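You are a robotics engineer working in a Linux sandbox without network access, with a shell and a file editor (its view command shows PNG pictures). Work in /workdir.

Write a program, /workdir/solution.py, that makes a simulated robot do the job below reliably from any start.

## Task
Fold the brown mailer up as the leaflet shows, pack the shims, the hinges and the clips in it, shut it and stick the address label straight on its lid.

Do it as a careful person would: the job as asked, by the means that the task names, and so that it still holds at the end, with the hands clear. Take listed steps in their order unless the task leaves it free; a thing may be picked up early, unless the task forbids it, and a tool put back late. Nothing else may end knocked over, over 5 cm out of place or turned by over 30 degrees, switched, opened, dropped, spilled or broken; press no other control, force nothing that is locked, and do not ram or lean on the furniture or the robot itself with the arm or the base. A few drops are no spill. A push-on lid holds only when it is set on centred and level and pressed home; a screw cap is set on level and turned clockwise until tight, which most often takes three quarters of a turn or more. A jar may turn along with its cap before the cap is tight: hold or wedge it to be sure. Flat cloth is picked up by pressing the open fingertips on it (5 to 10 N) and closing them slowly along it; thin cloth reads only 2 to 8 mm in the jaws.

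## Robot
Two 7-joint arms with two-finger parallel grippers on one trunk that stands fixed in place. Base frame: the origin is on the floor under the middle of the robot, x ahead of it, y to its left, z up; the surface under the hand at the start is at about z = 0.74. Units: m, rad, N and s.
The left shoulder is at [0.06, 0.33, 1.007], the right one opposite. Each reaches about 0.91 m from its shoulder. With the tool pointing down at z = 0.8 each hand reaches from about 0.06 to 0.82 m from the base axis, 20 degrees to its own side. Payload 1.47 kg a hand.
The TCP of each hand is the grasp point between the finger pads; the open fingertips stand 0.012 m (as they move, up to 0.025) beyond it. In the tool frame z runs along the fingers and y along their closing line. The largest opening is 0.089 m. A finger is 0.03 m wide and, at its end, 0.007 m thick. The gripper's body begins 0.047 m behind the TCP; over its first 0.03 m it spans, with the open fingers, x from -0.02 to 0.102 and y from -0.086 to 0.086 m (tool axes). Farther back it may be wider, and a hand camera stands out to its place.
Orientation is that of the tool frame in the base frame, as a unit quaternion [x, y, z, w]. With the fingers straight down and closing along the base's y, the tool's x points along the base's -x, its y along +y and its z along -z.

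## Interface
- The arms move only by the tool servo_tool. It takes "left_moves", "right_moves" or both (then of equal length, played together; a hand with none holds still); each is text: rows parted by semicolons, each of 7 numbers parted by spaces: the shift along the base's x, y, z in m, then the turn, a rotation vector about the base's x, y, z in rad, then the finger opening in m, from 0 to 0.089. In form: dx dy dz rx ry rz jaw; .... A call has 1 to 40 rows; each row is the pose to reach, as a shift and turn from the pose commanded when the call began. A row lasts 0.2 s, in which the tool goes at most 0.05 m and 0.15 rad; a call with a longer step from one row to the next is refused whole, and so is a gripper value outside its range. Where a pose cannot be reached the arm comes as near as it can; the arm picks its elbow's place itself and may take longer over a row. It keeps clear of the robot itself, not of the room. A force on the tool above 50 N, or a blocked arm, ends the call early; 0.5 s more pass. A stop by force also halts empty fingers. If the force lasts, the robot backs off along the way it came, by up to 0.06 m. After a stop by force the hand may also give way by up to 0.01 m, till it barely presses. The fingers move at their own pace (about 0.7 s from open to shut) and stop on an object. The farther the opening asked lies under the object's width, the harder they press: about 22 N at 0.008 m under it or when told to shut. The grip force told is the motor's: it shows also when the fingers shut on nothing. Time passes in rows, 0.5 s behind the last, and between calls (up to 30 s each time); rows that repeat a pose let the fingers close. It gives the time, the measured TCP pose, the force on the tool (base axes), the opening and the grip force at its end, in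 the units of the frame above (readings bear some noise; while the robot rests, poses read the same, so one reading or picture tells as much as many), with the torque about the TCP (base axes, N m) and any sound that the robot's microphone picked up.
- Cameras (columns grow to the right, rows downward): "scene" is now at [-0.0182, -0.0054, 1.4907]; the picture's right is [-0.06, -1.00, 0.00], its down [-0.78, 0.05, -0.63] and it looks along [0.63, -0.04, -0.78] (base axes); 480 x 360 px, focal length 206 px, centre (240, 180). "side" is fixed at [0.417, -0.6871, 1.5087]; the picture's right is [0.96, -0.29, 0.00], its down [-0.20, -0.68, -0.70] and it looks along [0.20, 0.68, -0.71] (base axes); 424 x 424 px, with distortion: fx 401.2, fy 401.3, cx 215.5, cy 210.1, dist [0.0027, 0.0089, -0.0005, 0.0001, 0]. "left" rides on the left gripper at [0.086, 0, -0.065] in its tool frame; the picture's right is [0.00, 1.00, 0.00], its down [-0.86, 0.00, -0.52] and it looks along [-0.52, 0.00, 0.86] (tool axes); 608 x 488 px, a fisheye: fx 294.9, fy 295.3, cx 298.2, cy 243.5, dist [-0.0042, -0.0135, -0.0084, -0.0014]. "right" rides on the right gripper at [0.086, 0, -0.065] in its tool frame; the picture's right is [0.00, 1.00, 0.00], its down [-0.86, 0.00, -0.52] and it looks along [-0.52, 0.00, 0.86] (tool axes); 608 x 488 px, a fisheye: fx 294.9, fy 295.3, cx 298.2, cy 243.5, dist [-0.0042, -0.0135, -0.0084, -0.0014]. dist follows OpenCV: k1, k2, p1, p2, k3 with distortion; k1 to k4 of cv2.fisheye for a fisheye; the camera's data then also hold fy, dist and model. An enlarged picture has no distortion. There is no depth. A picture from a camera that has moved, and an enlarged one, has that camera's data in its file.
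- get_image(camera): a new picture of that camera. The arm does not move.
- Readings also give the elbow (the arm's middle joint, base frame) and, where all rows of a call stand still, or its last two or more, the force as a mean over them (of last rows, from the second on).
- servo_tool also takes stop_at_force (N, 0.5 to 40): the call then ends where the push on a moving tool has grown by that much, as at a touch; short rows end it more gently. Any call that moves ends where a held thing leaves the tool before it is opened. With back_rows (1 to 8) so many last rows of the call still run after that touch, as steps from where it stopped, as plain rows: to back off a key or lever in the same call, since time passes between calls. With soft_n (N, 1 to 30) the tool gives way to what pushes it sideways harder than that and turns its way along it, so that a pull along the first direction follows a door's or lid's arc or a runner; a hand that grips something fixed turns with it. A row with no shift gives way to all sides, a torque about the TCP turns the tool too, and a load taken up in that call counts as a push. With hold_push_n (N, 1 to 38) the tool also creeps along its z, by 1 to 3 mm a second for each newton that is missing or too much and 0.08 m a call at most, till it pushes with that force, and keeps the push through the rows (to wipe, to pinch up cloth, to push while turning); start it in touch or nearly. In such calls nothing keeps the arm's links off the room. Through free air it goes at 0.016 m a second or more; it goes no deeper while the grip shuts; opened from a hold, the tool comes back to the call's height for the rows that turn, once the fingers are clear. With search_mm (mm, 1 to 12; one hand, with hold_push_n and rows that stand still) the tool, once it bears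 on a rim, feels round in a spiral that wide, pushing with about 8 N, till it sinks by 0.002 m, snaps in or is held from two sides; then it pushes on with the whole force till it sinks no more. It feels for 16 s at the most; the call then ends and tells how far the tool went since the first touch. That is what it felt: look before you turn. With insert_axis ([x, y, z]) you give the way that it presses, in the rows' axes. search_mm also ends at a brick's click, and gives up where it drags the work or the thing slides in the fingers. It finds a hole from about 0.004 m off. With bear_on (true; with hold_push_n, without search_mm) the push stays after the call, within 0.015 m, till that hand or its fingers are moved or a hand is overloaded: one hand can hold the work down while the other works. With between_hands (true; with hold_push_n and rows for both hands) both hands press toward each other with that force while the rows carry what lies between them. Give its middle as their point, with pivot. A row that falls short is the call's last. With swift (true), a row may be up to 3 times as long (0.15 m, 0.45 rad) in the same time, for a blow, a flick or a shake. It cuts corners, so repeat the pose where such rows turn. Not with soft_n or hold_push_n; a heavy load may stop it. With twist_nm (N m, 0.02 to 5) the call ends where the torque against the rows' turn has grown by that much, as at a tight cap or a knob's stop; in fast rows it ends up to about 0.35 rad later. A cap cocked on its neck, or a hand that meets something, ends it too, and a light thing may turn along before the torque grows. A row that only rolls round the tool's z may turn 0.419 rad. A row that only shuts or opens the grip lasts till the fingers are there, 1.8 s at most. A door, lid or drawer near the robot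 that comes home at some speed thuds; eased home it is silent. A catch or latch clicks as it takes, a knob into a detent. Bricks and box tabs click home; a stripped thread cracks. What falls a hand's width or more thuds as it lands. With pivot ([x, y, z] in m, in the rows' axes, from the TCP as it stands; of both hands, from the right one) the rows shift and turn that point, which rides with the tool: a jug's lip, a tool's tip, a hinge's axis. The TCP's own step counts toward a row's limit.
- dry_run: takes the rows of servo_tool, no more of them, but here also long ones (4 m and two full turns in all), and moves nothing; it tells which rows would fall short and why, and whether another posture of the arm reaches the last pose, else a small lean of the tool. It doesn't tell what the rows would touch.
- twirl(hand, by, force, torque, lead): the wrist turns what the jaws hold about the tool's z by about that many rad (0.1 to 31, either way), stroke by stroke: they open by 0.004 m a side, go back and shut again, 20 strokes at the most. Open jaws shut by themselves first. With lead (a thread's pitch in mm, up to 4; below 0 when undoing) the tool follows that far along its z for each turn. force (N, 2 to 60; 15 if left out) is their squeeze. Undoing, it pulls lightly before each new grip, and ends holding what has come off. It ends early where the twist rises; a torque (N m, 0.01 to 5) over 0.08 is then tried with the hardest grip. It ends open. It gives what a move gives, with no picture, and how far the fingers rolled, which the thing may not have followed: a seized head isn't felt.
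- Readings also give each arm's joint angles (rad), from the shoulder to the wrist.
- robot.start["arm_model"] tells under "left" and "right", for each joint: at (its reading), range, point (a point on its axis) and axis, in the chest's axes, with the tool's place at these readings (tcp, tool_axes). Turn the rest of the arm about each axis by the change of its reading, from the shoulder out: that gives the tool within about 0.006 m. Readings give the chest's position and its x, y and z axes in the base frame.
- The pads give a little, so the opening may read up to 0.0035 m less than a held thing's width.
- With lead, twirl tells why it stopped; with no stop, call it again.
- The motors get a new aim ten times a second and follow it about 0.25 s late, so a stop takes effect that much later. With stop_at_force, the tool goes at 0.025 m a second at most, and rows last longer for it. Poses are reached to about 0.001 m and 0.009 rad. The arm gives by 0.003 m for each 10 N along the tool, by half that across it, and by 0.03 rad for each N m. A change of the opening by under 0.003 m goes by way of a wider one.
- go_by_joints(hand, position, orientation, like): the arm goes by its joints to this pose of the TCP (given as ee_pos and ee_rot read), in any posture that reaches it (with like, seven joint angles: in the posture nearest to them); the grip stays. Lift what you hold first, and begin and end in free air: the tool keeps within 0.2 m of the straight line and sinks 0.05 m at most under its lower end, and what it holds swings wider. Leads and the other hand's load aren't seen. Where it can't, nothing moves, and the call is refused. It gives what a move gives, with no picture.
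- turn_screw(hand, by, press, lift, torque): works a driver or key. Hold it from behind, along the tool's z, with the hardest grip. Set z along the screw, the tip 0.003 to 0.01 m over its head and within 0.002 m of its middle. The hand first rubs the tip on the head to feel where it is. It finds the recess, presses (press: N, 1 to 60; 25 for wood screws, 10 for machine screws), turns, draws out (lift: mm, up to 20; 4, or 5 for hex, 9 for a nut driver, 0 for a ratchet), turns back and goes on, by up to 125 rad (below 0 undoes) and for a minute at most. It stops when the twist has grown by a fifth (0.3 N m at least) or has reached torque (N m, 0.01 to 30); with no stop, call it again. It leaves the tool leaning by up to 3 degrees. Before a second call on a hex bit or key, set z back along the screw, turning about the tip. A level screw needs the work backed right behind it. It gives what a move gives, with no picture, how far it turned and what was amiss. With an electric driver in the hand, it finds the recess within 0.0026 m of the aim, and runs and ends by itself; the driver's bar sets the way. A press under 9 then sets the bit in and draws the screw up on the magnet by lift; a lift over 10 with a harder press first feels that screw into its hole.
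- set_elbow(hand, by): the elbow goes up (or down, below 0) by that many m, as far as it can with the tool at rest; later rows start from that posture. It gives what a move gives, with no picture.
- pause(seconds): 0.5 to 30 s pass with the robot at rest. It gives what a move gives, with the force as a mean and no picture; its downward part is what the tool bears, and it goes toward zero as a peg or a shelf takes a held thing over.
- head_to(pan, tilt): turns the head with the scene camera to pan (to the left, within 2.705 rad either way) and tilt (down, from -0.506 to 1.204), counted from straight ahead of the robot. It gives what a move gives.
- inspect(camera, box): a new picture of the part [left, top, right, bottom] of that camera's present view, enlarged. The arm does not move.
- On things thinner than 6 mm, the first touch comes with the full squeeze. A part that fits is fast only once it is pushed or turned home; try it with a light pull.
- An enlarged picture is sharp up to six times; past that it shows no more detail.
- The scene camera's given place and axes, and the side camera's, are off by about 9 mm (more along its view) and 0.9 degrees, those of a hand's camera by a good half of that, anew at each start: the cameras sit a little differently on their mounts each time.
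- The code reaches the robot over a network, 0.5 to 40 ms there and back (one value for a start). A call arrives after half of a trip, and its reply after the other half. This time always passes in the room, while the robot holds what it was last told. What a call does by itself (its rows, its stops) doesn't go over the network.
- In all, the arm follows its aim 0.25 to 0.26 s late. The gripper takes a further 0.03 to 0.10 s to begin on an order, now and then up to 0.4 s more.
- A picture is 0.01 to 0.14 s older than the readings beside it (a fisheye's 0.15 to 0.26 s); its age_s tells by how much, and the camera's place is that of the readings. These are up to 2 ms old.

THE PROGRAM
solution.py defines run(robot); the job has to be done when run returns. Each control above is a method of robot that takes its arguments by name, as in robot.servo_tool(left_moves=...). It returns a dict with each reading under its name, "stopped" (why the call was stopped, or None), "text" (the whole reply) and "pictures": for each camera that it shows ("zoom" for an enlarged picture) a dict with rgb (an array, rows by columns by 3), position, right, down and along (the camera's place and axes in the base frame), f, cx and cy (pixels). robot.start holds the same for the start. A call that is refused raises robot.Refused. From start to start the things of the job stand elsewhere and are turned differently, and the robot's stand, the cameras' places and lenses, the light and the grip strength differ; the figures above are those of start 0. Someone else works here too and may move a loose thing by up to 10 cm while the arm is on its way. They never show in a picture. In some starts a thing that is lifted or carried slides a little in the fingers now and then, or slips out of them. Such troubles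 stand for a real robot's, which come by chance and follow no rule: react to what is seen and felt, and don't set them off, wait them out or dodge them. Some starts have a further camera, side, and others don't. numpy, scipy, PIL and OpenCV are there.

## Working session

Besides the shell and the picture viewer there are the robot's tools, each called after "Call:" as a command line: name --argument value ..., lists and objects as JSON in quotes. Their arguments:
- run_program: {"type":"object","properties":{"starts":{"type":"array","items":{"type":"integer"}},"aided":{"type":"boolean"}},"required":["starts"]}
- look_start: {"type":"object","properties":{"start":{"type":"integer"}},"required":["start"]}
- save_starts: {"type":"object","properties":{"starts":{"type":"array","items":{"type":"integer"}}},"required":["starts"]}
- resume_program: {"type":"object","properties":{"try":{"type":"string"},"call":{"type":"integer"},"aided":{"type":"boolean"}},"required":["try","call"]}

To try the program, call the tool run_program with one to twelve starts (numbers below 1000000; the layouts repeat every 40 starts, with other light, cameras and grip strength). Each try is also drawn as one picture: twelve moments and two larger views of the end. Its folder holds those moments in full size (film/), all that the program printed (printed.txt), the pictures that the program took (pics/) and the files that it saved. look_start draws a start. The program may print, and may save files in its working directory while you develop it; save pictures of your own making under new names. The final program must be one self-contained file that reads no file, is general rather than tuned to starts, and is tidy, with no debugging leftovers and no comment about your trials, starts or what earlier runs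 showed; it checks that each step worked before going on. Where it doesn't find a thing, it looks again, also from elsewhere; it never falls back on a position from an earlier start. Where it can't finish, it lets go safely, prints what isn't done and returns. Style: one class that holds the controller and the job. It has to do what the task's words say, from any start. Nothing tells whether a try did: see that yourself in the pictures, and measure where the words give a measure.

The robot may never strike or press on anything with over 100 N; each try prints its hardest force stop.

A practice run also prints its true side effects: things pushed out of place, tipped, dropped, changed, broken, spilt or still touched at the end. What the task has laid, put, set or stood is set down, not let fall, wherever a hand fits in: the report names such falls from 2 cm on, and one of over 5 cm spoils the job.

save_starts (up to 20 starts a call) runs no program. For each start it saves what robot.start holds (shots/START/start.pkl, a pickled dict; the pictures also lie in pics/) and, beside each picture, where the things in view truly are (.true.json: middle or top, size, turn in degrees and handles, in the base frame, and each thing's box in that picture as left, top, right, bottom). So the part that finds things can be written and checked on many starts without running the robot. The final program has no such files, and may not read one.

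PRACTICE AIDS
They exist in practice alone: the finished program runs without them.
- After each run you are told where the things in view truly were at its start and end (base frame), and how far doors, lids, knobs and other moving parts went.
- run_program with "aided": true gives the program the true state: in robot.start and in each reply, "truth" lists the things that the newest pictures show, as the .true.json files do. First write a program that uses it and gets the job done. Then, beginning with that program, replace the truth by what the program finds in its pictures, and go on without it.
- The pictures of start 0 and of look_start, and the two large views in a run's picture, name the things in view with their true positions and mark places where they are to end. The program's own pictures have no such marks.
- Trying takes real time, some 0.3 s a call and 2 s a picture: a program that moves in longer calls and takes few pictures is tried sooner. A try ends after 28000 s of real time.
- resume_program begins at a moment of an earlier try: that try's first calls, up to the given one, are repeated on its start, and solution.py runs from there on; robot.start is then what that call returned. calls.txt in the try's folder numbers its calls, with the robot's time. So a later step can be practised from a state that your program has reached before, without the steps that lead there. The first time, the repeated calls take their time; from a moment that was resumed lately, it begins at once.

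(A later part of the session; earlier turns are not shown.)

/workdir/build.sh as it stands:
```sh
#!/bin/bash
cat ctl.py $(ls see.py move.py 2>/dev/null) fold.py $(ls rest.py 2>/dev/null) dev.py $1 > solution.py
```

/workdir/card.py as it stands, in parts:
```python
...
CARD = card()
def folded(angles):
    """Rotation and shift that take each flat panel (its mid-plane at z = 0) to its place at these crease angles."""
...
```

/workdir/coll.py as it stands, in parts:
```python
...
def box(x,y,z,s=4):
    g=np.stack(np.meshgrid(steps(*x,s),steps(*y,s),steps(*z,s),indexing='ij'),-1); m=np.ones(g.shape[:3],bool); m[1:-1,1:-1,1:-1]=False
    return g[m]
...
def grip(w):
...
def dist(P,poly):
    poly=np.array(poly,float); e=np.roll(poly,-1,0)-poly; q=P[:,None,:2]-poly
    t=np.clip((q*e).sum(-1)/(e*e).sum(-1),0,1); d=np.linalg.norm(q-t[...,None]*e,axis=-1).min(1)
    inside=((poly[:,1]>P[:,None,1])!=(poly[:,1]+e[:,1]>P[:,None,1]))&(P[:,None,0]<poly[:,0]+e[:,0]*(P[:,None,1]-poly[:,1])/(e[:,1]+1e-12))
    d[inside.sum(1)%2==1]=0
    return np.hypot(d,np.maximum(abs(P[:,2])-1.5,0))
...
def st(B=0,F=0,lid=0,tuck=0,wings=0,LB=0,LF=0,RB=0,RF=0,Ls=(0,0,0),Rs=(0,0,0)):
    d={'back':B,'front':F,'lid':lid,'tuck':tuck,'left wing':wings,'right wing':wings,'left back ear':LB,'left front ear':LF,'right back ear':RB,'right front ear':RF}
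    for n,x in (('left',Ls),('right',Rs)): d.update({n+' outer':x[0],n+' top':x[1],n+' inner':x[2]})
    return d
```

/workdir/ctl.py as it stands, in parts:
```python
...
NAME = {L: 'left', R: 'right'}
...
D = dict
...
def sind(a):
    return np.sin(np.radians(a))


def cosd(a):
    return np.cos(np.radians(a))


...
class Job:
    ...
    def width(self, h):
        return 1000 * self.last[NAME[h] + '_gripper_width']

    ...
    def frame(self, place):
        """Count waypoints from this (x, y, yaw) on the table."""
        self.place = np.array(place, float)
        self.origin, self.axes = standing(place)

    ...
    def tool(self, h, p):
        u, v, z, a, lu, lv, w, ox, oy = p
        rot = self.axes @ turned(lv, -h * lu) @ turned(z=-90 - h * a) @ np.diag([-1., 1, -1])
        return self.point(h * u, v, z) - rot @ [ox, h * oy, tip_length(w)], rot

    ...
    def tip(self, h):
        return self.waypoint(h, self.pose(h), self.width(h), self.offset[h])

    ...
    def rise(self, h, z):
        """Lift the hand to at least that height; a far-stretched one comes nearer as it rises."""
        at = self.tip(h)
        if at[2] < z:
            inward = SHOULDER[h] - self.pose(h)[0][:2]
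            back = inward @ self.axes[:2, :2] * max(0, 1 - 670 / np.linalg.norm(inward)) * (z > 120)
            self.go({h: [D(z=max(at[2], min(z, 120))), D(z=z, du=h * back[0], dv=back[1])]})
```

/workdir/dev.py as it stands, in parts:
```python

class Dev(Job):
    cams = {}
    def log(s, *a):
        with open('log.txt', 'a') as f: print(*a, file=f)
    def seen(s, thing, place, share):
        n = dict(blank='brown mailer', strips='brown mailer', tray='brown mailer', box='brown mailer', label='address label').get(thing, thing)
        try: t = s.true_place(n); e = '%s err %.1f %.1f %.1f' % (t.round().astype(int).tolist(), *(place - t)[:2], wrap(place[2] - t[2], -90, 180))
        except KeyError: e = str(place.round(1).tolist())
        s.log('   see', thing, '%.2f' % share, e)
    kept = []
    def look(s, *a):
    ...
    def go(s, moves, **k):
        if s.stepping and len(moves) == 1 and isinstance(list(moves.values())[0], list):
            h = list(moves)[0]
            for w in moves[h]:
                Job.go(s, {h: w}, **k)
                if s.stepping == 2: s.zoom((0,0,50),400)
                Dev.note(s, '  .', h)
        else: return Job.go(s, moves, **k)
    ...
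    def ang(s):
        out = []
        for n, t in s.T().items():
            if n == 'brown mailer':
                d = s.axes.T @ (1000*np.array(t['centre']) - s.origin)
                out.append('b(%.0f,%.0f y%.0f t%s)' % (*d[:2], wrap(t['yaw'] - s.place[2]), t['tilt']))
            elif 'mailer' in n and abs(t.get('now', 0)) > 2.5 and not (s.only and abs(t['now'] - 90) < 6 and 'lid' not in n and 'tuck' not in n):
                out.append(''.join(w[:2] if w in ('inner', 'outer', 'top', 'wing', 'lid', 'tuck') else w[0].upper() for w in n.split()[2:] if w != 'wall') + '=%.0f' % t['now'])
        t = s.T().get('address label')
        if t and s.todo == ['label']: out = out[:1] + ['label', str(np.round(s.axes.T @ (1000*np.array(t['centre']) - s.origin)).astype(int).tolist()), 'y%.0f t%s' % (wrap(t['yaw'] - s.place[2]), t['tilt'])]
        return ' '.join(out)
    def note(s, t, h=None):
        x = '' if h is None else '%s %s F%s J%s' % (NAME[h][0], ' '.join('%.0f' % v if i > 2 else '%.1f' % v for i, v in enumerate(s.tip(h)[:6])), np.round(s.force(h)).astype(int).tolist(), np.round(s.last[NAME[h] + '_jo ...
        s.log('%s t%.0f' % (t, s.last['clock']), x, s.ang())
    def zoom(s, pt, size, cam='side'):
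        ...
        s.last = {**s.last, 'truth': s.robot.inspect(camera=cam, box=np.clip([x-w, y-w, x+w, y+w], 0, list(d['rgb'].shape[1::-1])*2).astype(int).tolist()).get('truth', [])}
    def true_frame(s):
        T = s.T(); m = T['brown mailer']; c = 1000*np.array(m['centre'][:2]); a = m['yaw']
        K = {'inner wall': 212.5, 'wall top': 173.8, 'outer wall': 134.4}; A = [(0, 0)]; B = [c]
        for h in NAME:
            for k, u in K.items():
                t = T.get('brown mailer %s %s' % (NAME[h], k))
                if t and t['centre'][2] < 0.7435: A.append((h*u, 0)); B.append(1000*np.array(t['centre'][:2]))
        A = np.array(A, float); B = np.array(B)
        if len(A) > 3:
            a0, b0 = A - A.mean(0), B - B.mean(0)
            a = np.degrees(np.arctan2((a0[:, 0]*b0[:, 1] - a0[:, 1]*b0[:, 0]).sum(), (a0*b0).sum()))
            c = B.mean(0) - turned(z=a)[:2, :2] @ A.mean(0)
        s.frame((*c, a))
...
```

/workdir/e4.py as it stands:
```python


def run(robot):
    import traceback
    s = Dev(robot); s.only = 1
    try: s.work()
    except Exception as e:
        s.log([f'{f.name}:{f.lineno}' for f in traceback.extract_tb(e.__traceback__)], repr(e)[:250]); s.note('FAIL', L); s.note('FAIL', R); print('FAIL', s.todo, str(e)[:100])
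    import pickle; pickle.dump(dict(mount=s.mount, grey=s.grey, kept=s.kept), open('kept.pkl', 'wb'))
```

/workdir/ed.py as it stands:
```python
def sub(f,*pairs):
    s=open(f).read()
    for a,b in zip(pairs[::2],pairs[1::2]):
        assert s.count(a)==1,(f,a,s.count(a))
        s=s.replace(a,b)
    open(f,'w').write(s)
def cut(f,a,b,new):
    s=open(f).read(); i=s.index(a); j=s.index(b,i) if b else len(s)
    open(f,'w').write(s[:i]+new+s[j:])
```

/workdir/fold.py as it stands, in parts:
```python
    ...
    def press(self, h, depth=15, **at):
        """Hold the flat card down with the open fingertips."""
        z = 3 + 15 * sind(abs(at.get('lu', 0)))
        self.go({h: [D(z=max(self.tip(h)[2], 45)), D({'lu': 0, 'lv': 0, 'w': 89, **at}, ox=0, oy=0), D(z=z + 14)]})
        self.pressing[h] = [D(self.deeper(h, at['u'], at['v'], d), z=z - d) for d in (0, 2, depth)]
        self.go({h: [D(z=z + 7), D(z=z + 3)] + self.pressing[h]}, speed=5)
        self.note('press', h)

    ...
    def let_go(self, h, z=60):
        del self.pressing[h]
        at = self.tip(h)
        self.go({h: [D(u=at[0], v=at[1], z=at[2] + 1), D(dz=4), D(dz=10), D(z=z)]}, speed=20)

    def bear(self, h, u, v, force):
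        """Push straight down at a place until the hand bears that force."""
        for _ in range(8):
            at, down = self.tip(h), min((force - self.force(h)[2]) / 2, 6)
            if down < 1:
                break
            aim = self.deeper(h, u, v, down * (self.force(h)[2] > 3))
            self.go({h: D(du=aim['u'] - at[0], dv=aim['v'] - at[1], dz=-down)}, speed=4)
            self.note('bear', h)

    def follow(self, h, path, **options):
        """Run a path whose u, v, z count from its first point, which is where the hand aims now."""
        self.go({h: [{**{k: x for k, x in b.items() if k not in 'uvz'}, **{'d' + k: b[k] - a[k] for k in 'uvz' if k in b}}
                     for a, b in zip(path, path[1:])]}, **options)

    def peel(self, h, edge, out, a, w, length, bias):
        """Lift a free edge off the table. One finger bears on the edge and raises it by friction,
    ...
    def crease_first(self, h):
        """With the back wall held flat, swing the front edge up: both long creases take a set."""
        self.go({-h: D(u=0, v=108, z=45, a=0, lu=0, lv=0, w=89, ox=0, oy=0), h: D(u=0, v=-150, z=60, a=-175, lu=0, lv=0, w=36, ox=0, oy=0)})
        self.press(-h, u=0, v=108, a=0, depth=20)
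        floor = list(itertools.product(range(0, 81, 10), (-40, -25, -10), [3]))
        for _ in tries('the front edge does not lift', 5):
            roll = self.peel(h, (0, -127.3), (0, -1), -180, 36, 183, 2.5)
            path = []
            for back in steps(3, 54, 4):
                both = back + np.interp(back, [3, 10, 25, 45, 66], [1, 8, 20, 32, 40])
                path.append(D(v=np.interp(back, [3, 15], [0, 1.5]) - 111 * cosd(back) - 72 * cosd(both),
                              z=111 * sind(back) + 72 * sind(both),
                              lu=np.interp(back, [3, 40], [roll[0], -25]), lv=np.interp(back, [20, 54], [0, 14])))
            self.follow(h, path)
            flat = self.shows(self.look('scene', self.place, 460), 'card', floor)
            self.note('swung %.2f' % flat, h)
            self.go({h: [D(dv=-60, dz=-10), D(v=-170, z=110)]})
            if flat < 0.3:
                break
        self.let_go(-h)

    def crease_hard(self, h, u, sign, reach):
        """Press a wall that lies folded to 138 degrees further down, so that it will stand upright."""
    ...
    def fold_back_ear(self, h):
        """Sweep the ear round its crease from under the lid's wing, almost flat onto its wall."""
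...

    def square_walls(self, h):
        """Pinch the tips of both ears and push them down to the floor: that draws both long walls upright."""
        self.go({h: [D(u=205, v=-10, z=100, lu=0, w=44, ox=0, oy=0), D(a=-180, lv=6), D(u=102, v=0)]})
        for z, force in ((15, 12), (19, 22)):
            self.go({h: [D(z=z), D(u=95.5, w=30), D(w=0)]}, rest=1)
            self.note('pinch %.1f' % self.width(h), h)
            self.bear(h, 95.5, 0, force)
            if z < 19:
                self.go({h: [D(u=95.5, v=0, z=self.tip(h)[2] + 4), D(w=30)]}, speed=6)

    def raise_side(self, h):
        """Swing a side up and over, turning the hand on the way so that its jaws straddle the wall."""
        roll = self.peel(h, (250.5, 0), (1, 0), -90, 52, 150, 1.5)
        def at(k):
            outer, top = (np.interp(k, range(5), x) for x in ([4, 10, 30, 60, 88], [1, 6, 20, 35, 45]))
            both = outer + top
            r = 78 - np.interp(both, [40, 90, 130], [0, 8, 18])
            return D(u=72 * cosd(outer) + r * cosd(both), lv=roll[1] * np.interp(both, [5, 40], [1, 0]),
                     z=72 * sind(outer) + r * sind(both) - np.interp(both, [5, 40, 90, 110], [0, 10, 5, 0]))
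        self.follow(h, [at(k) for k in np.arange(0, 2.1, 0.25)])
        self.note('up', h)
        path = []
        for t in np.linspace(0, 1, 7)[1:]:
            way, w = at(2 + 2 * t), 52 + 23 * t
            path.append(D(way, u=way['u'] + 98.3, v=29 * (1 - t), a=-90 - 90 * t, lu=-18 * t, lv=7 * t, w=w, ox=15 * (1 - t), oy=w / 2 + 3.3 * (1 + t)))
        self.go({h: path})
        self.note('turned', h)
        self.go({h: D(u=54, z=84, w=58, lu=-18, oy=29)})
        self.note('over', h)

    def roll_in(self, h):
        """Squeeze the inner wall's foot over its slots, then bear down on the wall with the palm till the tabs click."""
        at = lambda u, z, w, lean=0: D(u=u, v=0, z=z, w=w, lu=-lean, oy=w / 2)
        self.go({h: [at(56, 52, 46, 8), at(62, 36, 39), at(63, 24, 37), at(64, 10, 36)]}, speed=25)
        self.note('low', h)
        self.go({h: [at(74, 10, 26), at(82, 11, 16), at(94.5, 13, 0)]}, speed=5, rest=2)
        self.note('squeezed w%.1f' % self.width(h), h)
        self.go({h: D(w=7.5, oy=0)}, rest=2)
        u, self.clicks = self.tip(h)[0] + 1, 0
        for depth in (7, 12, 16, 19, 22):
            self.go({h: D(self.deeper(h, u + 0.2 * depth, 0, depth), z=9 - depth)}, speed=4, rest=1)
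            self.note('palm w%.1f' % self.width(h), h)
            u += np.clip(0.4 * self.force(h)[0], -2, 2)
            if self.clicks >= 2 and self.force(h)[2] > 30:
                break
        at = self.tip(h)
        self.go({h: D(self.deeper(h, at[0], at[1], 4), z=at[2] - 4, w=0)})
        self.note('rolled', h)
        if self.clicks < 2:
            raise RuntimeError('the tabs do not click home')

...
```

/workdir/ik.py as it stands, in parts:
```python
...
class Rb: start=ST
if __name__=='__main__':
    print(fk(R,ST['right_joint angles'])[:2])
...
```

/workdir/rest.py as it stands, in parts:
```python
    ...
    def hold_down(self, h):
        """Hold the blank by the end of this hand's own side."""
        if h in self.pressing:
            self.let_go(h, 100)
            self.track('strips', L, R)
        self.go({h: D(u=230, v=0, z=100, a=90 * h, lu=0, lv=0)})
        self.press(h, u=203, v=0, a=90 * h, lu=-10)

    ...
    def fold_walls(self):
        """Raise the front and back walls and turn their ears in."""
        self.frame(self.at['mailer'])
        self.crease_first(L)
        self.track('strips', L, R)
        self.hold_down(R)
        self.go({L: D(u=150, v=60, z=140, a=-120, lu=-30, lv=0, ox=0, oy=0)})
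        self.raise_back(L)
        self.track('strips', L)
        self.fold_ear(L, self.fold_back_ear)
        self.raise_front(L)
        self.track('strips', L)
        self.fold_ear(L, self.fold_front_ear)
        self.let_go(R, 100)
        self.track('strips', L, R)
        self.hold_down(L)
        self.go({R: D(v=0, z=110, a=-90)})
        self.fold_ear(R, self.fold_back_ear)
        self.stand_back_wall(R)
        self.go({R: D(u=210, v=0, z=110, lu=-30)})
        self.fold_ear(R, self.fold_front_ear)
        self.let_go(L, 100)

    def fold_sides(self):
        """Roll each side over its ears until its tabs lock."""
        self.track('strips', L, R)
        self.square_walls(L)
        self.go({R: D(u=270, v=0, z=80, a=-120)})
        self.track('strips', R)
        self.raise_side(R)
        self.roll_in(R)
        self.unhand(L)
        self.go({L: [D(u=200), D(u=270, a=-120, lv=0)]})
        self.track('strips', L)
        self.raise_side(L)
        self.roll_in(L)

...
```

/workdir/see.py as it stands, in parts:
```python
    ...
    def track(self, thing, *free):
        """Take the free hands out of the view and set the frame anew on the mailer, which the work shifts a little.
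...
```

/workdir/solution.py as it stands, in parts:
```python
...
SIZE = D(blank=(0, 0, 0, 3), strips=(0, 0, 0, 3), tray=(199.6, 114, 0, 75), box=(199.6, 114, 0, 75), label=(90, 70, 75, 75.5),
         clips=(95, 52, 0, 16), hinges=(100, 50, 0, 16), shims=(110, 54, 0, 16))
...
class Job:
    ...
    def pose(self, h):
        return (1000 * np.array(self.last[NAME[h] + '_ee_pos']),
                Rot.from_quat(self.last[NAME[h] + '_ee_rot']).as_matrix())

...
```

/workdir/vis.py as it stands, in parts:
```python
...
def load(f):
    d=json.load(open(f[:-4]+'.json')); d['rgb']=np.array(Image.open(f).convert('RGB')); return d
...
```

```bash
cd /workdir; cat coll.py | head -80; cat card.py; cat tmp/c3.py; for d in runs/076*; do ls $d/pics/000_side.png; done
```

```text
"""offline clearance check: run Job methods on a kinematic fake robot"""
import os
src=''.join(open(f).read() for f in ('ctl.py','card.py') if os.path.exists(f))
a=src.index('\n\ndef card()'); k=src.index('\n\nclass Trouble')
src=src[:k]+src[a:]+src[k:a]+''.join(open(f).read() for f in ('fold.py','rest.py') if os.path.exists(f))
exec(src)
def box(x,y,z,s=4):
    g=np.stack(np.meshgrid(steps(*x,s),steps(*y,s),steps(*z,s),indexing='ij'),-1); m=np.ones(g.shape[:3],bool); m[1:-1,1:-1,1:-1]=False
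    return g[m]
def seg(a,b,hx,ht):
    a,b=np.array(a,float),np.array(b,float); d=b-a; n=np.linalg.norm(d); d/=n; p=box((-hx,hx),(-ht,ht),(0,n))
    return np.c_[p[:,0],a[0]+p[:,2]*d[0]-p[:,1]*d[1],a[1]+p[:,2]*d[1]+p[:,1]*d[0]]
def grip(w):
    t=tip_length(w); y=w/2; G={}
    for s,n in ((1,'+'),(-1,'-')):
        f=np.vstack([box((-15,15),(y,y+7),(t-45,t),2.5),box((-15,15),(y+7,y+13),(t-45,t-17),3)])
        l=np.vstack([seg((y+14,t-45),(y+34,t-64),8,8),seg((y+35,t-66),(38,-80),6,7),seg((y+12,t-45),(20,-50),12,5)])
        G['finger'+n]=f*[1,s,1]; G['link'+n]=l*[1,s,1]
    G['body']=np.vstack([box((-24,24),(-50,50),(-80,-47)),box((-33,33),(-50,50),(-140,-80))])
    G['bbox']=box((-56,-26),(-17,17),(-114,-77))
    c=box((-13,13),(-15,15),(-26,0),3)@turned(y=-31).T+[86,0,-65]
    G['camera']=c
    G['stalk']=np.array([[x,yy,-85-(86-x)*0.75+dz] for x in range(30,95,4) for yy in (-5,5) for dz in (-3,3)],float)
    G['wrist']=np.array([[48*cosd(a),48*sind(a),-z] for a in range(0,360,8) for z in range(140,260,8)])
    return G
def dist(P,poly):
    poly=np.array(poly,float); e=np.roll(poly,-1,0)-poly; q=P[:,None,:2]-poly
    t=np.clip((q*e).sum(-1)/(e*e).sum(-1),0,1); d=np.linalg.norm(q-t[...,None]*e,axis=-1).min(1)
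    inside=((poly[:,1]>P[:,None,1])!=(poly[:,1]+e[:,1]>P[:,None,1]))&(P[:,None,0]<poly[:,0]+e[:,0]*(P[:,None,1]-poly[:,1])/(e[:,1]+1e-12))
    d[inside.sum(1)%2==1]=0
    return np.hypot(d,np.maximum(abs(P[:,2])-1.5,0))
class Fake(Job):
    states=[{}]; margin=6; skip=(); extra={}
    def __init__(s,**tips):
        s.frame((495,30,-90)); s.offset={h:(0,0) for h in NAME}; s.pressing={}; s.jaw={}; s.cmd={}
        for h in NAME: s.set(h,u=300,z=300)
    def set(s,h,**k):
        p=np.array([k.get(x,0) for x in KEYS],float); s.cmd[h]=s.tool(h,p); s.jaw[h]=p[6]; s.offset[h]=tuple(p[7:])
    def pose(s,h): return s.cmd[h]
    def width(s,h): return s.jaw[h]
    def force(s,h): return np.zeros(3)
    def note(s,*a): pass
    def peel(s,h,edge,out,a,w,length,bias):
        s.set(h,u=edge[0],v=-29,z=11,a=a,lv=-9,w=w,ox=15,oy=-w/2-3.3); return np.array([0,-9.])
    def cloud(s,h,p,r,w): return {k:(g@r.T+p-s.origin)@s.axes for k,g in grip(w).items()}
    def play(s,rows,**o):
        from scipy.spatial import cKDTree
        hits={}
        for i in range(len(list(rows.values())[0])):
            for h,r in rows.items():
                p0,r0=s.cmd[h]; p1,r1,w=r[i]; w0=s.jaw[h]
                for t in (1/3,2/3,1):
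                    G=s.cloud(h,p0+(p1-p0)*t,turned(*np.degrees(between(r0,r1))*t)@r0,w0+(w-w0)*t); s.cmd[h]=(p1,r1); s.jaw[h]=w
                    O=cKDTree(np.vstack(list(s.cloud(-h,*s.cmd[-h],s.jaw[-h]).values())))
                    for k,g in G.items():
                        found={'table':g[:,2].min()+(6.5 if 'finger' in k else 0),'hand':O.query(g[::3],distance_upper_bound=40)[0].min()-15}
                        for j,st in enumerate(s.states):
                            for n,(rot,sh) in folded(st).items():
                                if any(x in n for x in s.skip) and 'finger' in k or any('!'+x in s.skip for x in (n,)): continue
                                P=(g-sh)@rot; P=P[abs(P[:,2])<s.margin+2]
                                if len(P): found[n+'#%d'%j]=dist(P,CARD[n][3]).min()+(3.5 if 'finger' in k else 0)
                        for n,d in found.items():
                            if d<s.margin: hits.setdefault((NAME[h][0],k,n),[]).append((d,np.round(s.tip(h)[:6]).astype(int).tolist()))
        m={}
        for (a,k,n),v in hits.items(): m.setdefault((a,k,n.split('#')[0]),[]).append((n.split('#')[-1],v))
        for key,x in m.items(): print('  ',*key,' '.join('#%s:%.0f'%(j,min(v)[0]) for j,v in x),x[0][1][0][1],'..',x[0][1][-1][1][:3])
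    def step(s,name,*a,states=None,skip=()):
        if states is not None: s.states=states
        s.skip=skip; print(name); getattr(s,name)(*a)
def st(B=0,F=0,lid=0,tuck=0,wings=0,LB=0,LF=0,RB=0,RF=0,Ls=(0,0,0),Rs=(0,0,0)):
    d={'back':B,'front':F,'lid':lid,'tuck':tuck,'left wing':wings,'right wing':wings,'left back ear':LB,'left front ear':LF,'right back ear':RB,'right front ear':RF}
    for n,x in (('left',Ls),('right',Rs)): d.update({n+' outer':x[0],n+' top':x[1],n+' inner':x[2]})
    return d


def card():
    """The mailer's panels: name -> (parent, point on the hinge, hinge axis, outline), as they lie flat."""
    def both(half):
        return half + [(-u, v) for u, v in half[::-1]]
    parts = {'base': (None, None, None, both([(98.3, -55.5), (98.3, 55.5)])),
             'front': ('base', (0, -55.5), (-1, 0), both([(94.8, -127.3), (94.8, -55.5)])),
             'back': ('base', (0, 55.5), (1, 0), both([(94.8, 55.5), (94.8, 127.7)])),
             'lid': ('back', (0, 127.7), (1, 0), both([(87, 127.7), (87, 235.2)])),
             'tuck': ('lid', (0, 235.2), (1, 0), both([(82.5, 235.2), (82.5, 279), (79.5, 290), (71.5, 298), (60.5, 300.8)]))}
    ear = [(94.8, 58.2), (141.5, 58.2), (145, 62), (145, 110), (121, 124), (94.8, 125.3)]
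    wing = [(87, 130), (97, 131), (107, 134.5), (117, 141), (128, 151), (138, 162), (149.5, 176), (149.5, 206.5), (87, 228.5)]
    strip = lambda a, b, v: [(a, -v), (b, -v), (b, v), (a, v)]
    for h, side in NAME.items():
        for name, parent, u, outline in (
                (' front ear', 'front', 94.8, [(u, -v) for u, v in ear]), (' back ear', 'back', 94.8, ear), (' wing', 'lid', 87, wing),
                (' outer', 'base', 98.3, strip(98.3, 170.2, 56.6)), (' top', side + ' outer', 170.2, strip(170.2, 177.1, 54)),
                (' inner', side + ' top', 177.1, strip(177.1, 247.8, 53))):
            parts[side + name] = (parent, (h * u, 0), (0, -h), [(h * u, v) for u, v in outline])
    return parts


CARD = card()


def folded(angles):
    """Rotation and shift that take each flat panel (its mid-plane at z = 0) to its place at these crease angles."""
    out = {}
    for name, (parent, at, axis, _) in CARD.items():
        if parent is None:
            out[name] = np.eye(3), np.array([0, 0, 1.5])
            continue
        rot, at = turned(*np.multiply(axis, angles.get(name, 0))), np.array([*at, 0])
        out[name] = out[parent][0] @ rot, out[parent][1] + out[parent][0] @ (at - rot @ at)
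    return out
exec(open('ctl.py').read())
src=open('coll.py').read(); exec(src[src.index('def box('):src.index('def dist(')])
import pickle
class Rb: start=pickle.load(open('shots/0/start.pkl','rb'))
s=Job(Rb); s.frame((0,0,0))
def bd(P,lo,hi): return np.linalg.norm(np.maximum(np.maximum(np.array(lo)-P,P-np.array(hi)),0),axis=1).min()
def cloud(h,p):
    q,r=s.tool(h,p); return {k:g@r.T+q-s.origin for k,g in grip(p[6]).items()}
for w in (50,54,58,60):
    print(w,next(z for z in range(5,130) if min(bd(g,(-100,-57,0),(100,-54,73.7)) for g in cloud(L,[0,0,z,-90,0,0,w,0,0]).values())>0))
runs/076_start0/pics/000_side.png
runs/076_start12/pics/000_side.png
runs/076_start16/pics/000_side.png
runs/076_start31/pics/000_side.png
runs/076_start37/pics/000_side.png
```

```bash
cd /workdir; cat > tmp/c5.py <<'E'
exec(open('ctl.py').read())
exec(open('card.py').read())
src=open('coll.py').read(); exec(src[src.index('def box('):src.index('class Fake')]); exec(src[src.index('def st('):])
import pickle
class Rb: start=pickle.load(open('shots/0/start.pkl','rb'))
s=Job(Rb); s.frame((0,0,0))
def cloud(h,p):
    q,r=s.tool(h,p); return {k:g@r.T+q-s.origin for k,g in grip(p[6]).items()}
def clear(G,state):
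    out=[]
    for n,(rot,sh) in folded(state).items():
        for k,g in G.items():
            out.append((dist((g-sh)@rot,CARD[n][3]).min(),n,k))
    return sorted(out)
if __name__=='__main__':
    G=cloud(R,[196,0,4,90,-10,0,89,0,0])
    print({k:(g[:,0].min().round(),g[:,0].max().round()) for k,g in G.items()})
    for B in (60,80,100,120,135): print(B,[(round(d),n,k) for d,n,k in clear(G,st(B=B)) if 'wing' in n][:2])
E
python3 tmp/c5.py; grep -n "" runs/076_start16/calls.txt | sed -n 118,150p | cut -c1-110
```

```text
{'finger+': (np.float64(181.0), np.float64(219.0)), 'link+': (np.float64(191.0), np.float64(219.0)), 'finger-': (np.float64(181.0), np.float64(219.0)), 'link-': (np.float64(191.0), np.float64(219.0)), 'body': (np.float64(179.0), np.float64(255.0)), 'bbox': (np.float64(156.0), np.float64(192.0)), 'camera': (np.float64(284.0), np.float64(321.0)), 'stalk': (np.float64(249.0), np.float64(305.0)), 'wrist': (np.float64(175.0), np.float64(289.0))}
60 [(69, 'right wing', 'link-'), (71, 'right wing', 'body')]
80 [(41, 'right wing', 'body'), (59, 'right wing', 'bbox')]
100 [(18, 'right wing', 'bbox'), (33, 'right wing', 'wrist')]
120 [(7, 'right wing', 'bbox'), (30, 'right wing', 'body')]
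135 [(19, 'right wing', 'bbox'), (30, 'right wing', 'body')]
118:118 172.4 s servo_tool
119:119 172.4 s inspect
120:120 174.4 s servo_tool
121:121 176.3 s servo_tool
122:122 177.5 s servo_tool
123:123 178.2 s servo_tool
124:124 179.9 s servo_tool
125:125 181.6 s servo_tool
126:126 184.2 s go_by_joints
127:127 186.5 s servo_tool
128:128 188.9 s go_by_joints
129:129 190.0 s pause
130:130 190.0 s get_image
131:131 190.4 s inspect
132:132 191.0 s inspect
133:133 191.5 s inspect
134:134 191.8 s inspect
135:135 197.6 s servo_tool
136:136 198.5 s servo_tool
137:137 199.8 s servo_tool
138:138 202.1 s servo_tool
139:139 203.1 s servo_tool
140:140 205.0 s servo_tool
141:141 205.9 s servo_tool
142:142 206.7 s servo_tool
143:143 207.4 s servo_tool
144:144 210.0 s servo_tool
145:145 213.2 s servo_tool
146:146 213.2 s inspect
147:147 215.0 s servo_tool
148:148 217.1 s servo_tool
149:149 218.8 s servo_tool
150:150 223.1 s servo_tool
```

```bash
cd /workdir; awk '$2>160 && $2<200' runs/076_start0/calls.txt | tr '\n' ';'; cat ed.py; cat e2.py | head -30; nproc
```

```text
122 163.0 s servo_tool;123 164.5 s servo_tool;124 166.6 s servo_tool;125 168.9 s servo_tool;126 171.4 s servo_tool;127 176.4 s servo_tool;128 178.1 s servo_tool;129 179.6 s servo_tool;130 184.9 s servo_tool;131 185.9 s servo_tool;132 186.0 s inspect;133 193.7 s servo_tool;134 195.7 s servo_tool;135 197.3 s servo_tool;136 198.4 s servo_tool;137 198.4 s inspect;def sub(f,*pairs):
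    s=open(f).read()
    for a,b in zip(pairs[::2],pairs[1::2]):
        assert s.count(a)==1,(f,a,s.count(a))
        s=s.replace(a,b)
    open(f,'w').write(s)
def cut(f,a,b,new):
    s=open(f).read(); i=s.index(a); j=s.index(b,i) if b else len(s)
    open(f,'w').write(s[:i]+new+s[j:])
def run(robot):
    s=Dev(robot); lab=s.true_place('address label'); box=s.true_place('brown mailer')
    s.frame(lab)
    def ang():
        t=s.T().get('address label')
        return '' if not t else str(np.round(s.axes.T@(1000*np.array(t['centre'])-s.origin)).tolist())+' y%.0f t%s %s'%(wrap(t['yaw']-s.place[2]),t['tilt'],np.round(1000*np.array(t['foot_top_z'])-740).tolist())
    s.ang=ang
    def shot(t,z=90,size=200,h=R):
        s.zoom((10,0,z),size,'side'); s.note(t+' w%.1f'%(s.width(R)),h)
    s.go({R:[D(z=220),D(u=0,v=-60,z=220,a=-90,lu=0,lv=0,w=30,ox=0,oy=0)]})
    p,r=s.tool(R,[32,-70,220,-90,0,75,30,0,0]); j=list(s.last['right_joint angles']); j[5]=-0.7; j[4]=0
    s.last=robot.go_by_joints(hand='right',position=(p/1000).tolist(),orientation=Rot.from_matrix(r).as_quat().tolist(),like=j); s.cmd[R]=s.pose(R)
    s.go({R:[D(v=-60,z=88),D(v=-20,z=77.7)]},speed=15)
    s.go({R:D(w=0)},rest=2); shot('pinch')
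    s.go({R:D(dz=5)},speed=2); s.note('5',R)
    s.go({R:D(dz=10)},speed=2); s.note('15',R)
    s.go({R:D(dz=40)},speed=10); shot('55',120)
    s.frame(box)
    s.go({R:[D(z=140),D(u=52,v=-20,z=140,a=-90,lu=0,lv=75)]}); shot('over',120,260)
    s.go({R:D(z=100)},speed=10); shot('100',90,260)
    s.go({R:D(z=86)},speed=5); shot('86',90,260)
    s.go({L:[D(u=100,v=10,z=170,a=0,lu=-25,lv=0,w=0,ox=0,oy=0),D(u=12,v=3,z=100)]})
    s.go({L:D(z=69)},speed=4); shot('tack',90,260,L)
    s.go({R:D(w=10)},rest=2); shot('open',90,260)
    s.go({R:D(dv=-30,dz=6)},speed=4); shot('out',90,260)
    s.go({L:[D(z=100),D(u=120,z=150)],R:D(v=-90,z=130)}); shot('off',90,260)
2
```

```bash
cd /workdir; python3 - <<'E'
from ed import *
sub('fold.py',
"""            self.go({h: [D(dv=-60, dz=-10), D(v=-170, z=110)]})
""","""            self.go({h: [D(dv=-60, dz=-10), D(v=-155, z=110, lu=0, lv=0)]})
""",
"""        self.let_go(-h)

    def crease_hard""","""        self.go({h: [D(u=160, v=-130, z=130, a=-150), D(u=230, v=-20, a=-120)]})
        self.let_go(-h, 100)

    def crease_hard""")
cut('fold.py','    def square_walls','    def roll_in','''    def square_walls(self, h):
        """Pinch the tips of both ears and push them down to the floor: that draws both long walls upright."""
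        self.go({h: [D(u=205, v=-10, z=100, lu=0, w=44, ox=0, oy=0), D(a=-180, lv=6), D(u=102, v=0), D(z=20), D(u=95.5, w=30), D(w=0)]}, rest=1)
        self.note('pinch %.1f' % self.width(h), h)
        self.bear(h, 95.5, 0, 22)

    def raise_side(self, h, ease):
        """Swing a side up and over, turning the hand on the way so that its jaws straddle the wall.
        With ease, the other hand lets the ears up off this side while it begins to rise."""
        roll = self.peel(h, (250.5, 0), (1, 0), -90, 52, 150, 1.5)
        if ease:
            self.go({-h: D(u=95.5, v=0, z=self.tip(-h)[2] + 6)}, speed=6)
            self.note('eased', -h)
        def at(k):
            outer, top = (np.interp(k, range(5), x) for x in ([4, 10, 30, 60, 88], [1, 6, 20, 35, 45]))
            both = outer + top
            r = 78 - np.interp(both, [40, 90, 130], [0, 8, 18])
            return D(u=72 * cosd(outer) + r * cosd(both), lv=roll[1] * np.interp(both, [5, 40], [1, 0]),
                     z=72 * sind(outer) + r * sind(both) - np.interp(both, [5, 40, 90, 110], [0, 10, 5, 0]))
        self.follow(h, [at(k) for k in np.arange(0, 2.1, 0.25)])
        self.note('up', h)
        path = []
        for t in np.linspace(0, 1, 7)[1:]:
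            way, w = at(2 + 2 * t), 52 + 23 * t
            path.append(D(way, u=way['u'] + 98.3, v=29 * (1 - t), a=-90 - 90 * t, lu=-18 * t, lv=7 * t, w=w, ox=15 * (1 - t), oy=w / 2 + 3.3 * (1 + t)))
        self.go({h: path[:4]})
        self.note('half', h)
        if ease:
            self.bear(-h, 95.5, 0, 22)
        self.go({h: path[4:]})
        self.note('turned', h)
        self.go({h: D(u=54, z=84, w=58, lu=-18, oy=29)})
        self.note('over', h)

''')
sub('fold.py',
"[at(56, 52, 46, 8), at(62, 36, 39), at(63, 24, 37), at(64, 10, 36)]","[at(56, 52, 46, 10), at(62, 36, 40, 7), at(63, 24, 38, 6), at(64, 11, 37, 5)]",
"self.note('low', h)","self.note('low w%.1f' % self.width(h), h)",
"[at(74, 10, 26), at(82, 11, 16), at(94.5, 13, 0)]","[at(74, 11, 27, 3), at(82, 12, 17, 1), at(94.5, 13, 0)]",
"for _ in range(8):\n            at, down","for _ in range(10):\n            at, down")
sub('rest.py',
"self.press(h, u=203, v=0, a=90 * h, lu=-10)","self.press(h, u=210, v=0, a=90 * h, lu=-15)",
"""        self.track('strips', L, R)
        self.hold_down(R)
        self.go({L: D(u=150""","""        self.hold_down(R)
        self.track('strips', L)
        self.go({L: D(u=150""",
"self.raise_side(R)","self.raise_side(R, True)","self.raise_side(L)","self.raise_side(L, False)")
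sub('dev.py',"and not (s.only and abs(t['now'] - 90) < 6 and","and not (s.only and abs(t['now'] - 90) < 2.5 and",
"np.round(s.last[NAME[h] + '_joint angles'][4:], 1).tolist())","np.round(s.last[NAME[h] + '_joint angles'][4:], 1).tolist())\n        x = x.replace(', ', ',')")
E
cat > e5.py <<'E'


def run(robot):
    import traceback
    s = Dev(robot); s.only = 1
    s.true_frame()
    s.note('start', L)
    s.stepping = True
    s.fold_back_ear(L)
E
./build.sh e5.py
```

```text
(no output)
```

Call:
resume_program --try "076_start0" --call 132 --aided true

```text
start 0: the program crashed; ended at 192 s after 8 calls; force stops 1, the hardest at 50 N; side effects: parcel right dust is still touched; parcel left dust is still touched; parcel left back ear is still touched; parcel right side is still touched; parcel right inner is still touched; picture: runs/077_start0/film.png
truly, at the start (base frame, m): brown mailer middle [0.518, -0.03, 0.741], turned -86.0 degrees; shims middle [0.638, 0.327, 0.748], turned 102.0 degrees; brown mailer inside top [0.522, -0.029, 0.743], turned -86.0 degrees; hinges middle [0.754, 0.154, 0.748], turned -61.0 degrees; clips middle [0.505, 0.257, 0.748], turned -161.0 degrees; address label middle [0.646, -0.402, 0.815], turned -117.0 degrees; brown mailer left inner wall middle [0.501, 0.182, 0.741], turned to 0.0 degrees (shut 90.0, open 0.0); brown mailer left wall top middle [0.504, 0.144, 0.741], turned to 0.0 degrees (shut 90.0, open 0.0); brown mailer left outer wall middle [0.507, 0.104, 0.741], turned to -0.0 degrees (shut 90.0, open 0.0); brown mailer left front ear middle [0.419, 0.083, 0.741], turned to -0.0 degrees (shut 90.0, open 0.0); brown mailer right front ear middle [0.437, -0.156, 0.741], turned to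 -0.0 degrees (shut 90.0, open 0.0); brown mailer left back ear middle [0.598, 0.096, 0.741], turned to 0.0 degrees (shut 90.0, open 0.0); brown mailer right outer wall middle [0.528, -0.164, 0.741], turned to -0.0 degrees (shut 90.0, open 0.0); brown mailer right wall top middle [0.531, -0.203, 0.741], turned to 0.0 degrees (shut 90.0, open 0.0); brown mailer front wall middle [0.427, -0.037, 0.741], turned to 0.0 degrees (shut 90.0, open 0.0); brown mailer right inner wall middle [0.534, -0.242, 0.741], turned to 0.0 degrees (shut 90.0, open 0.0)
truly, at the end (base frame, m): brown mailer middle [0.485, -0.037, 0.745], turned -82.0 degrees; shims middle [0.589, 0.402, 0.748], turned 135.0 degrees; brown mailer inside top [0.489, -0.036, 0.746], turned -82.0 degrees; hinges middle [0.749, 0.279, 0.748], turned 0.0 degrees; clips middle [0.455, 0.375, 0.748], turned -180.0 degrees; address label middle [0.646, -0.402, 0.815], turned -117.0 degrees; brown mailer right wall top middle [0.509, -0.209, 0.742], turned to -0.1 degrees (shut 90.0, open 0.0); brown mailer left back ear middle [0.505, 0.085, 0.778], turned to 15.0 degrees (shut 90.0, open 0.0); brown mailer right inner wall middle [0.515, -0.247, 0.741], turned to 0.0 degrees (shut 90.0, open 0.0); brown mailer right outer wall middle [0.504, -0.17, 0.742], turned to 1.8 degrees (shut 90.0, open 0.0); brown mailer left outer wall middle [0.466, 0.096, 0.746], turned to -3.9 degrees (shut 90.0, open 0.0); brown mailer left wall top middle [0.46, 0.135, 0.745], turned to 1.0 degrees (shut 90.0, open 0.0); brown mailer right back ear middle [0.547, -0.15, 0.774], turned to -5.5 degrees (shut 90.0, open 0.0); brown mailer left inner wall middle [0.455, 0.174, 0.745], turned to 1.1 degrees (shut 90.0, open 0.0);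 brown mailer right front ear middle [0.415, -0.168, 0.753], turned to 1.3 degrees (shut 90.0, open 0.0); brown mailer left lid wing middle [0.487, 0.074, 0.868], turned to -12.7 degrees (shut 90.0, open 0.0)
truly, parts that move: brown mailer left inner wall turns from 90 (shut) to 0 (open) degrees: 0 at the start, 0 to 1.1 on the way, 1.1 at the end; brown mailer left wall top turns from 90 (shut) to 0 (open) degrees: 0 at the start, 0 to 1 on the way, 1 at the end; brown mailer left outer wall turns from 90 (shut) to 0 (open) degrees: -0 at the start, -3.9 to 2.4 on the way, -3.9 at the end; brown mailer left front ear turns from 90 (shut) to 0 (open) degrees: -0 at the start, -0 to -0 on the way, 0 at the end; brown mailer right front ear turns from 90 (shut) to 0 (open) degrees: -0 at the start, -0.1 to 1.3 on the way, 1.3 at the end; brown mailer left back ear turns from 90 (shut) to 0 (open) degrees: 0 at the start, -13.8 to 15 on the way, 15 at the end; brown mailer right outer wall turns from 90 (shut) to 0 (open) degrees: -0 at the start, -0.3 to 1.8 on the way, 1.8 at the end; brown mailer right wall top turns from 90 (shut) to 0 (open) degrees: 0 at the start, -0.6 to 0 on the way, -0.1 at the end
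Traceback (most recent call last):
  File "solution.py", line 1204, in run
    s.fold_back_ear(L)
    ~~~~~~~~~~~~~~~^^^
  File "solution.py", line 750, in fold_back_ear
    self.go({h: [D(at(215, 95, 70, 50, -10, -170), w=0, ox=15, oy=0), at(135, 92, 14, 50, -10, -170), at(135, 54, 14, 50, -10, -170),
    ~~~~~~~^^^^^^^^^^^^^^^^^^^^^^^^^^^^^^^^^^^^^^^^^^^^^^^^^^^^^^^^^^^^^^^^^^^^^^^^^^^^^^^^^^^^^^^^^^^^^^^^^^^^^^^^^^^^^^^^^^^^^^^^^^
  File "solution.py", line 1155, in go
    Job.go(s, {h: w}, **k)
    ~~~~~~^^^^^^^^^^^^^^^^
  File "solution.py", line 224, in go
    return self.play({h: r + r[-1:] * rest for h, r in rows.items()}, **options)
           ~~~~~~~~~^^^^^^^^^^^^^^^^^^^^^^^^^^^^^^^^^^^^^^^^^^^^^^^^^^^^^^^^^^^^
  File "solution.py", line 261, in play
    raise RuntimeError('a move was cut short: ' + why)
RuntimeError: a move was cut short: stopped in row 6 (left hand): the force on the tool passed its limit at 50 N (the readings are from after the stop); the commanded pose is now the measured one
```

```bash
cd /workdir; ls runs | tail -1; cat runs/077*/log.txt | cut -c1-180
```

```text
077_start0
start t182 l 278.8 129.7 195.3 -92 -50 -2 F[0,0,-1] J[-0.4,1.2,-1.3] b(-0,-0 y-0 t0) RBE=-6 B=128 F=19 li=3
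  . t185 l 216.0 96.9 69.8 -170 -50 -10 F[0,0,0] J[-0.8,1.2,-2.5] b(0,1 y-0 t0) RBE=-6 LBE=-6
  . t186 l 135.0 91.0 13.9 -170 -50 -10 F[1,1,0] J[-0.9,1.0,-2.5] b(0,1 y-0 t0) LBE=-6 RBE=-6
  . t187 l 134.3 53.9 13.4 -170 -50 -10 F[0,-1,0] J[-0.9,0.9,-2.4] b(0,1 y-0 t0) RBE=-6
  . t187 l 130.4 41.7 17.8 -170 -50 -8 F[1,4,1] J[-1.0,0.9,-2.4] b(-0,-3 y1 t0) RBE=-6 Rliwi=-3
  . t188 l 122.7 30.9 19.8 -170 -50 -3 F[3,4,2] J[-1.0,0.8,-2.3] b(0,-9 y3 t0) RBE=-6
  . t189 l 114.5 25.5 21.3 -165 -48 5 F[3,5,2] J[-1.2,0.6,-2.1] b(1,-11 y3 t0) RBE=-6
  . t191 l 110.4 26.7 21.9 -124 -28 19 F[8,6,6] J[-1.8,0.5,-0.7] b(2,-14 y4 t0) RBE=-6 Lliwi=-28
   ! [] stopped in row 6 (left hand): the force on the tool passed its limit a 
```

```bash
cd /workdir; ls runs/077_start0/film runs/077_start0/pics | head -40
```

```text
runs/077_start0/film:
00_0s.png
01_20s.png
02_34s.png
03_51s.png
04_64s.png
05_80s.png
06_92s.png
07_108s.png
08_121s.png
09_148s.png
10_166s.png
11_192s.png

runs/077_start0/pics:
159_zoom.json
159_zoom.png
```

View /workdir/runs/077_start0/film.png

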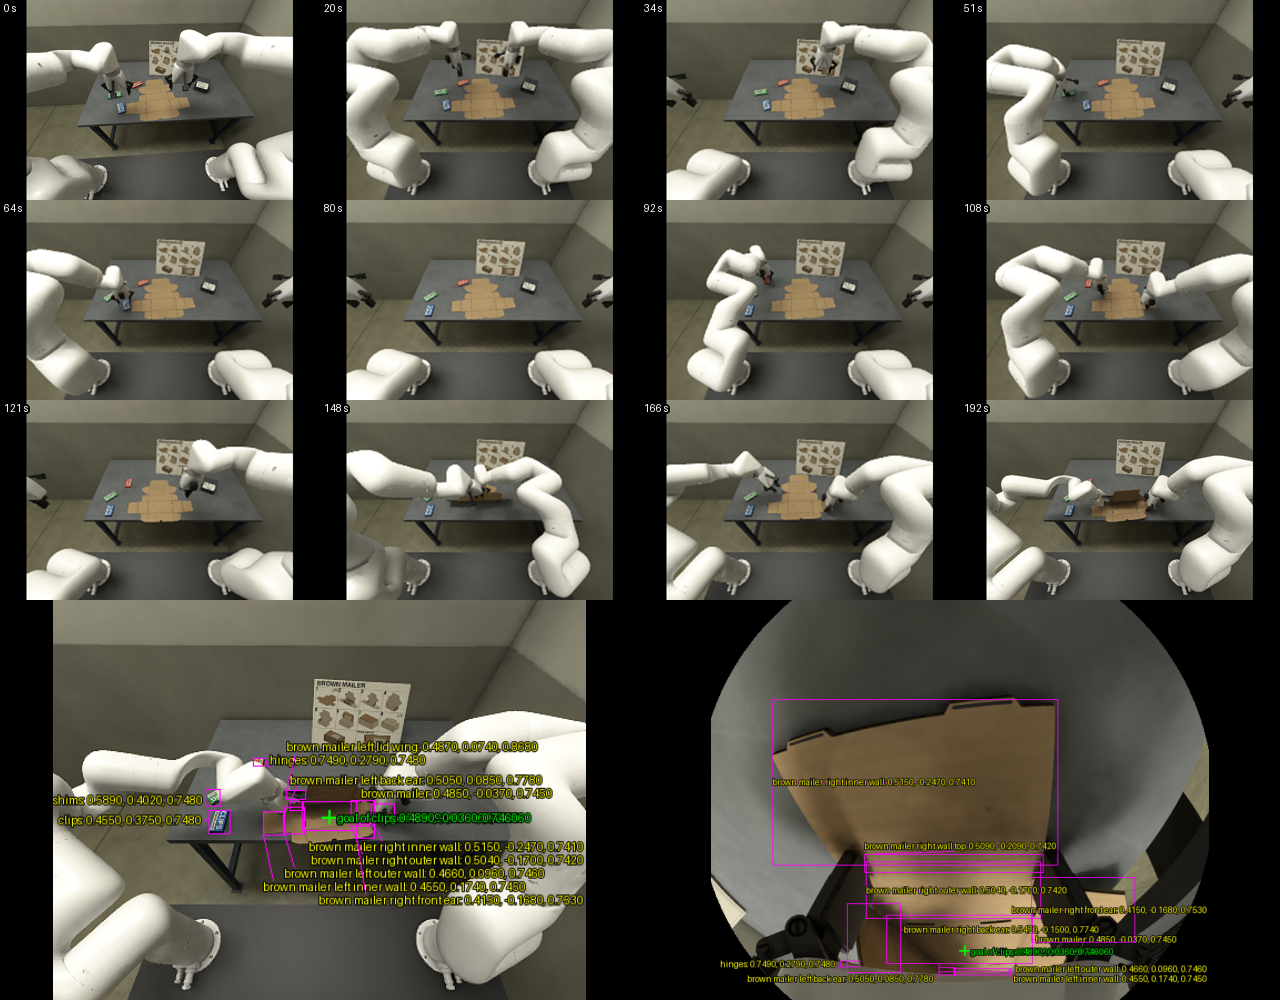

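```bash
cd /workdir; python3 - <<'E'
from ed import *
sub('dev.py',"""class Dev(Job):
    cams = {}
""","""class Counted:
    def __init__(s, robot): s.r = robot; s.n = 0; s.start = robot.start; s.Refused = robot.Refused
    def __getattr__(s, k):
        def f(**a):
            s.n += 1
            return getattr(s.r, k)(**a)
        return f


class Dev(Job):
    cams = {}
    def __init__(s, robot):
        Job.__init__(s, Counted(robot)); s.states = {}
    def mark(s, name):
        s.log('## %s call %d' % (name, s.robot.n))
        s.states[name] = dict(n=s.robot.n, clock=s.last['clock'], **{k: __import__('copy').deepcopy(getattr(s, k)) for k in ('at', 'jaw', 'cmd', 'offset', 'pressing', 'todo', 'place')})
    def dump(s):
        import pickle
        view = {k: v for k, v in s.view.items() if k not in ('hue', 'white', 'lit', 'rgb', *SIZE)}
        pickle.dump(dict(mount=s.mount, grey=s.grey, kept=s.kept, states=s.states, view=view, table=s.table, leaflet=s.leaflet), open('kept.pkl', 'wb'))
    def restore(s, blobs):
        import pickle, zlib, base64
        all = [pickle.loads(zlib.decompress(base64.b64decode(b))) for b in blobs]
        d = min(all, key=lambda d: sum(np.linalg.norm(d['cmd'][h][0] - s.pose(h)[0]) for h in NAME))
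        s.robot.n = d.pop('n'); d.pop('clock')
        s.__dict__.update(d); s.frame(s.place); s.view['rgb'] = np.zeros((360, 480, 3))
""","""    def true_frame(s):""","""    def guarded(s, *steps):
        import traceback
        try:
            for f in steps: f()
        except Exception as e:
            s.log([f'{f.name}:{f.lineno}' for f in traceback.extract_tb(e.__traceback__)], repr(e)[:250]); s.note('FAIL', L); s.note('FAIL', R); print('FAIL', s.todo, str(e)[:100])
        s.dump()
    def true_frame(s):""")
open('dev.py','a').write('''

def marked(name):
    def f(s, *a):
        s.mark(name + ''.join(NAME[x][0] if x in (L, R) and x is not True else '' for x in a if isinstance(x, int)))
        return getattr(Job, name)(s, *a)
    setattr(Dev, name, f)
for name in ('fold_walls', 'raise_back', 'fold_back_ear', 'raise_front', 'fold_front_ear', 'fold_sides', 'raise_side', 'fold_lid', 'crease_tuck', 'pack', 'close', 'stick_label'): marked(name)
''')
open('e4.py','w').write('''

def run(robot):
    s = Dev(robot); s.only = 1
    s.guarded(s.work)
''')
open('res.py','w').write('''"""res.py driver.py STAGE RUN... : build solution.py with the states of these runs at that stage embedded"""
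import sys, pickle, zlib, base64, subprocess
drv, stage, runs = sys.argv[1], sys.argv[2], sys.argv[3:]
blobs = []
for r in runs:
    k = pickle.load(open('runs/%s/kept.pkl' % r, 'rb'))
    d = dict(k['states'][stage], **{x: k[x] for x in ('mount', 'grey', 'view', 'table', 'leaflet')})
    print(r, 'call', d['n'], 'clock', d['clock'])
    blobs.append(base64.b64encode(zlib.compress(pickle.dumps(d))).decode())
subprocess.run(['./build.sh', drv])
open('solution.py', 'a').write('\\nBLOBS = %r\\n' % blobs)
''')
E
./build.sh e4.py; python3 -c "
import ast;ast.parse(open('solution.py').read())"
```

```text
(no output)
```

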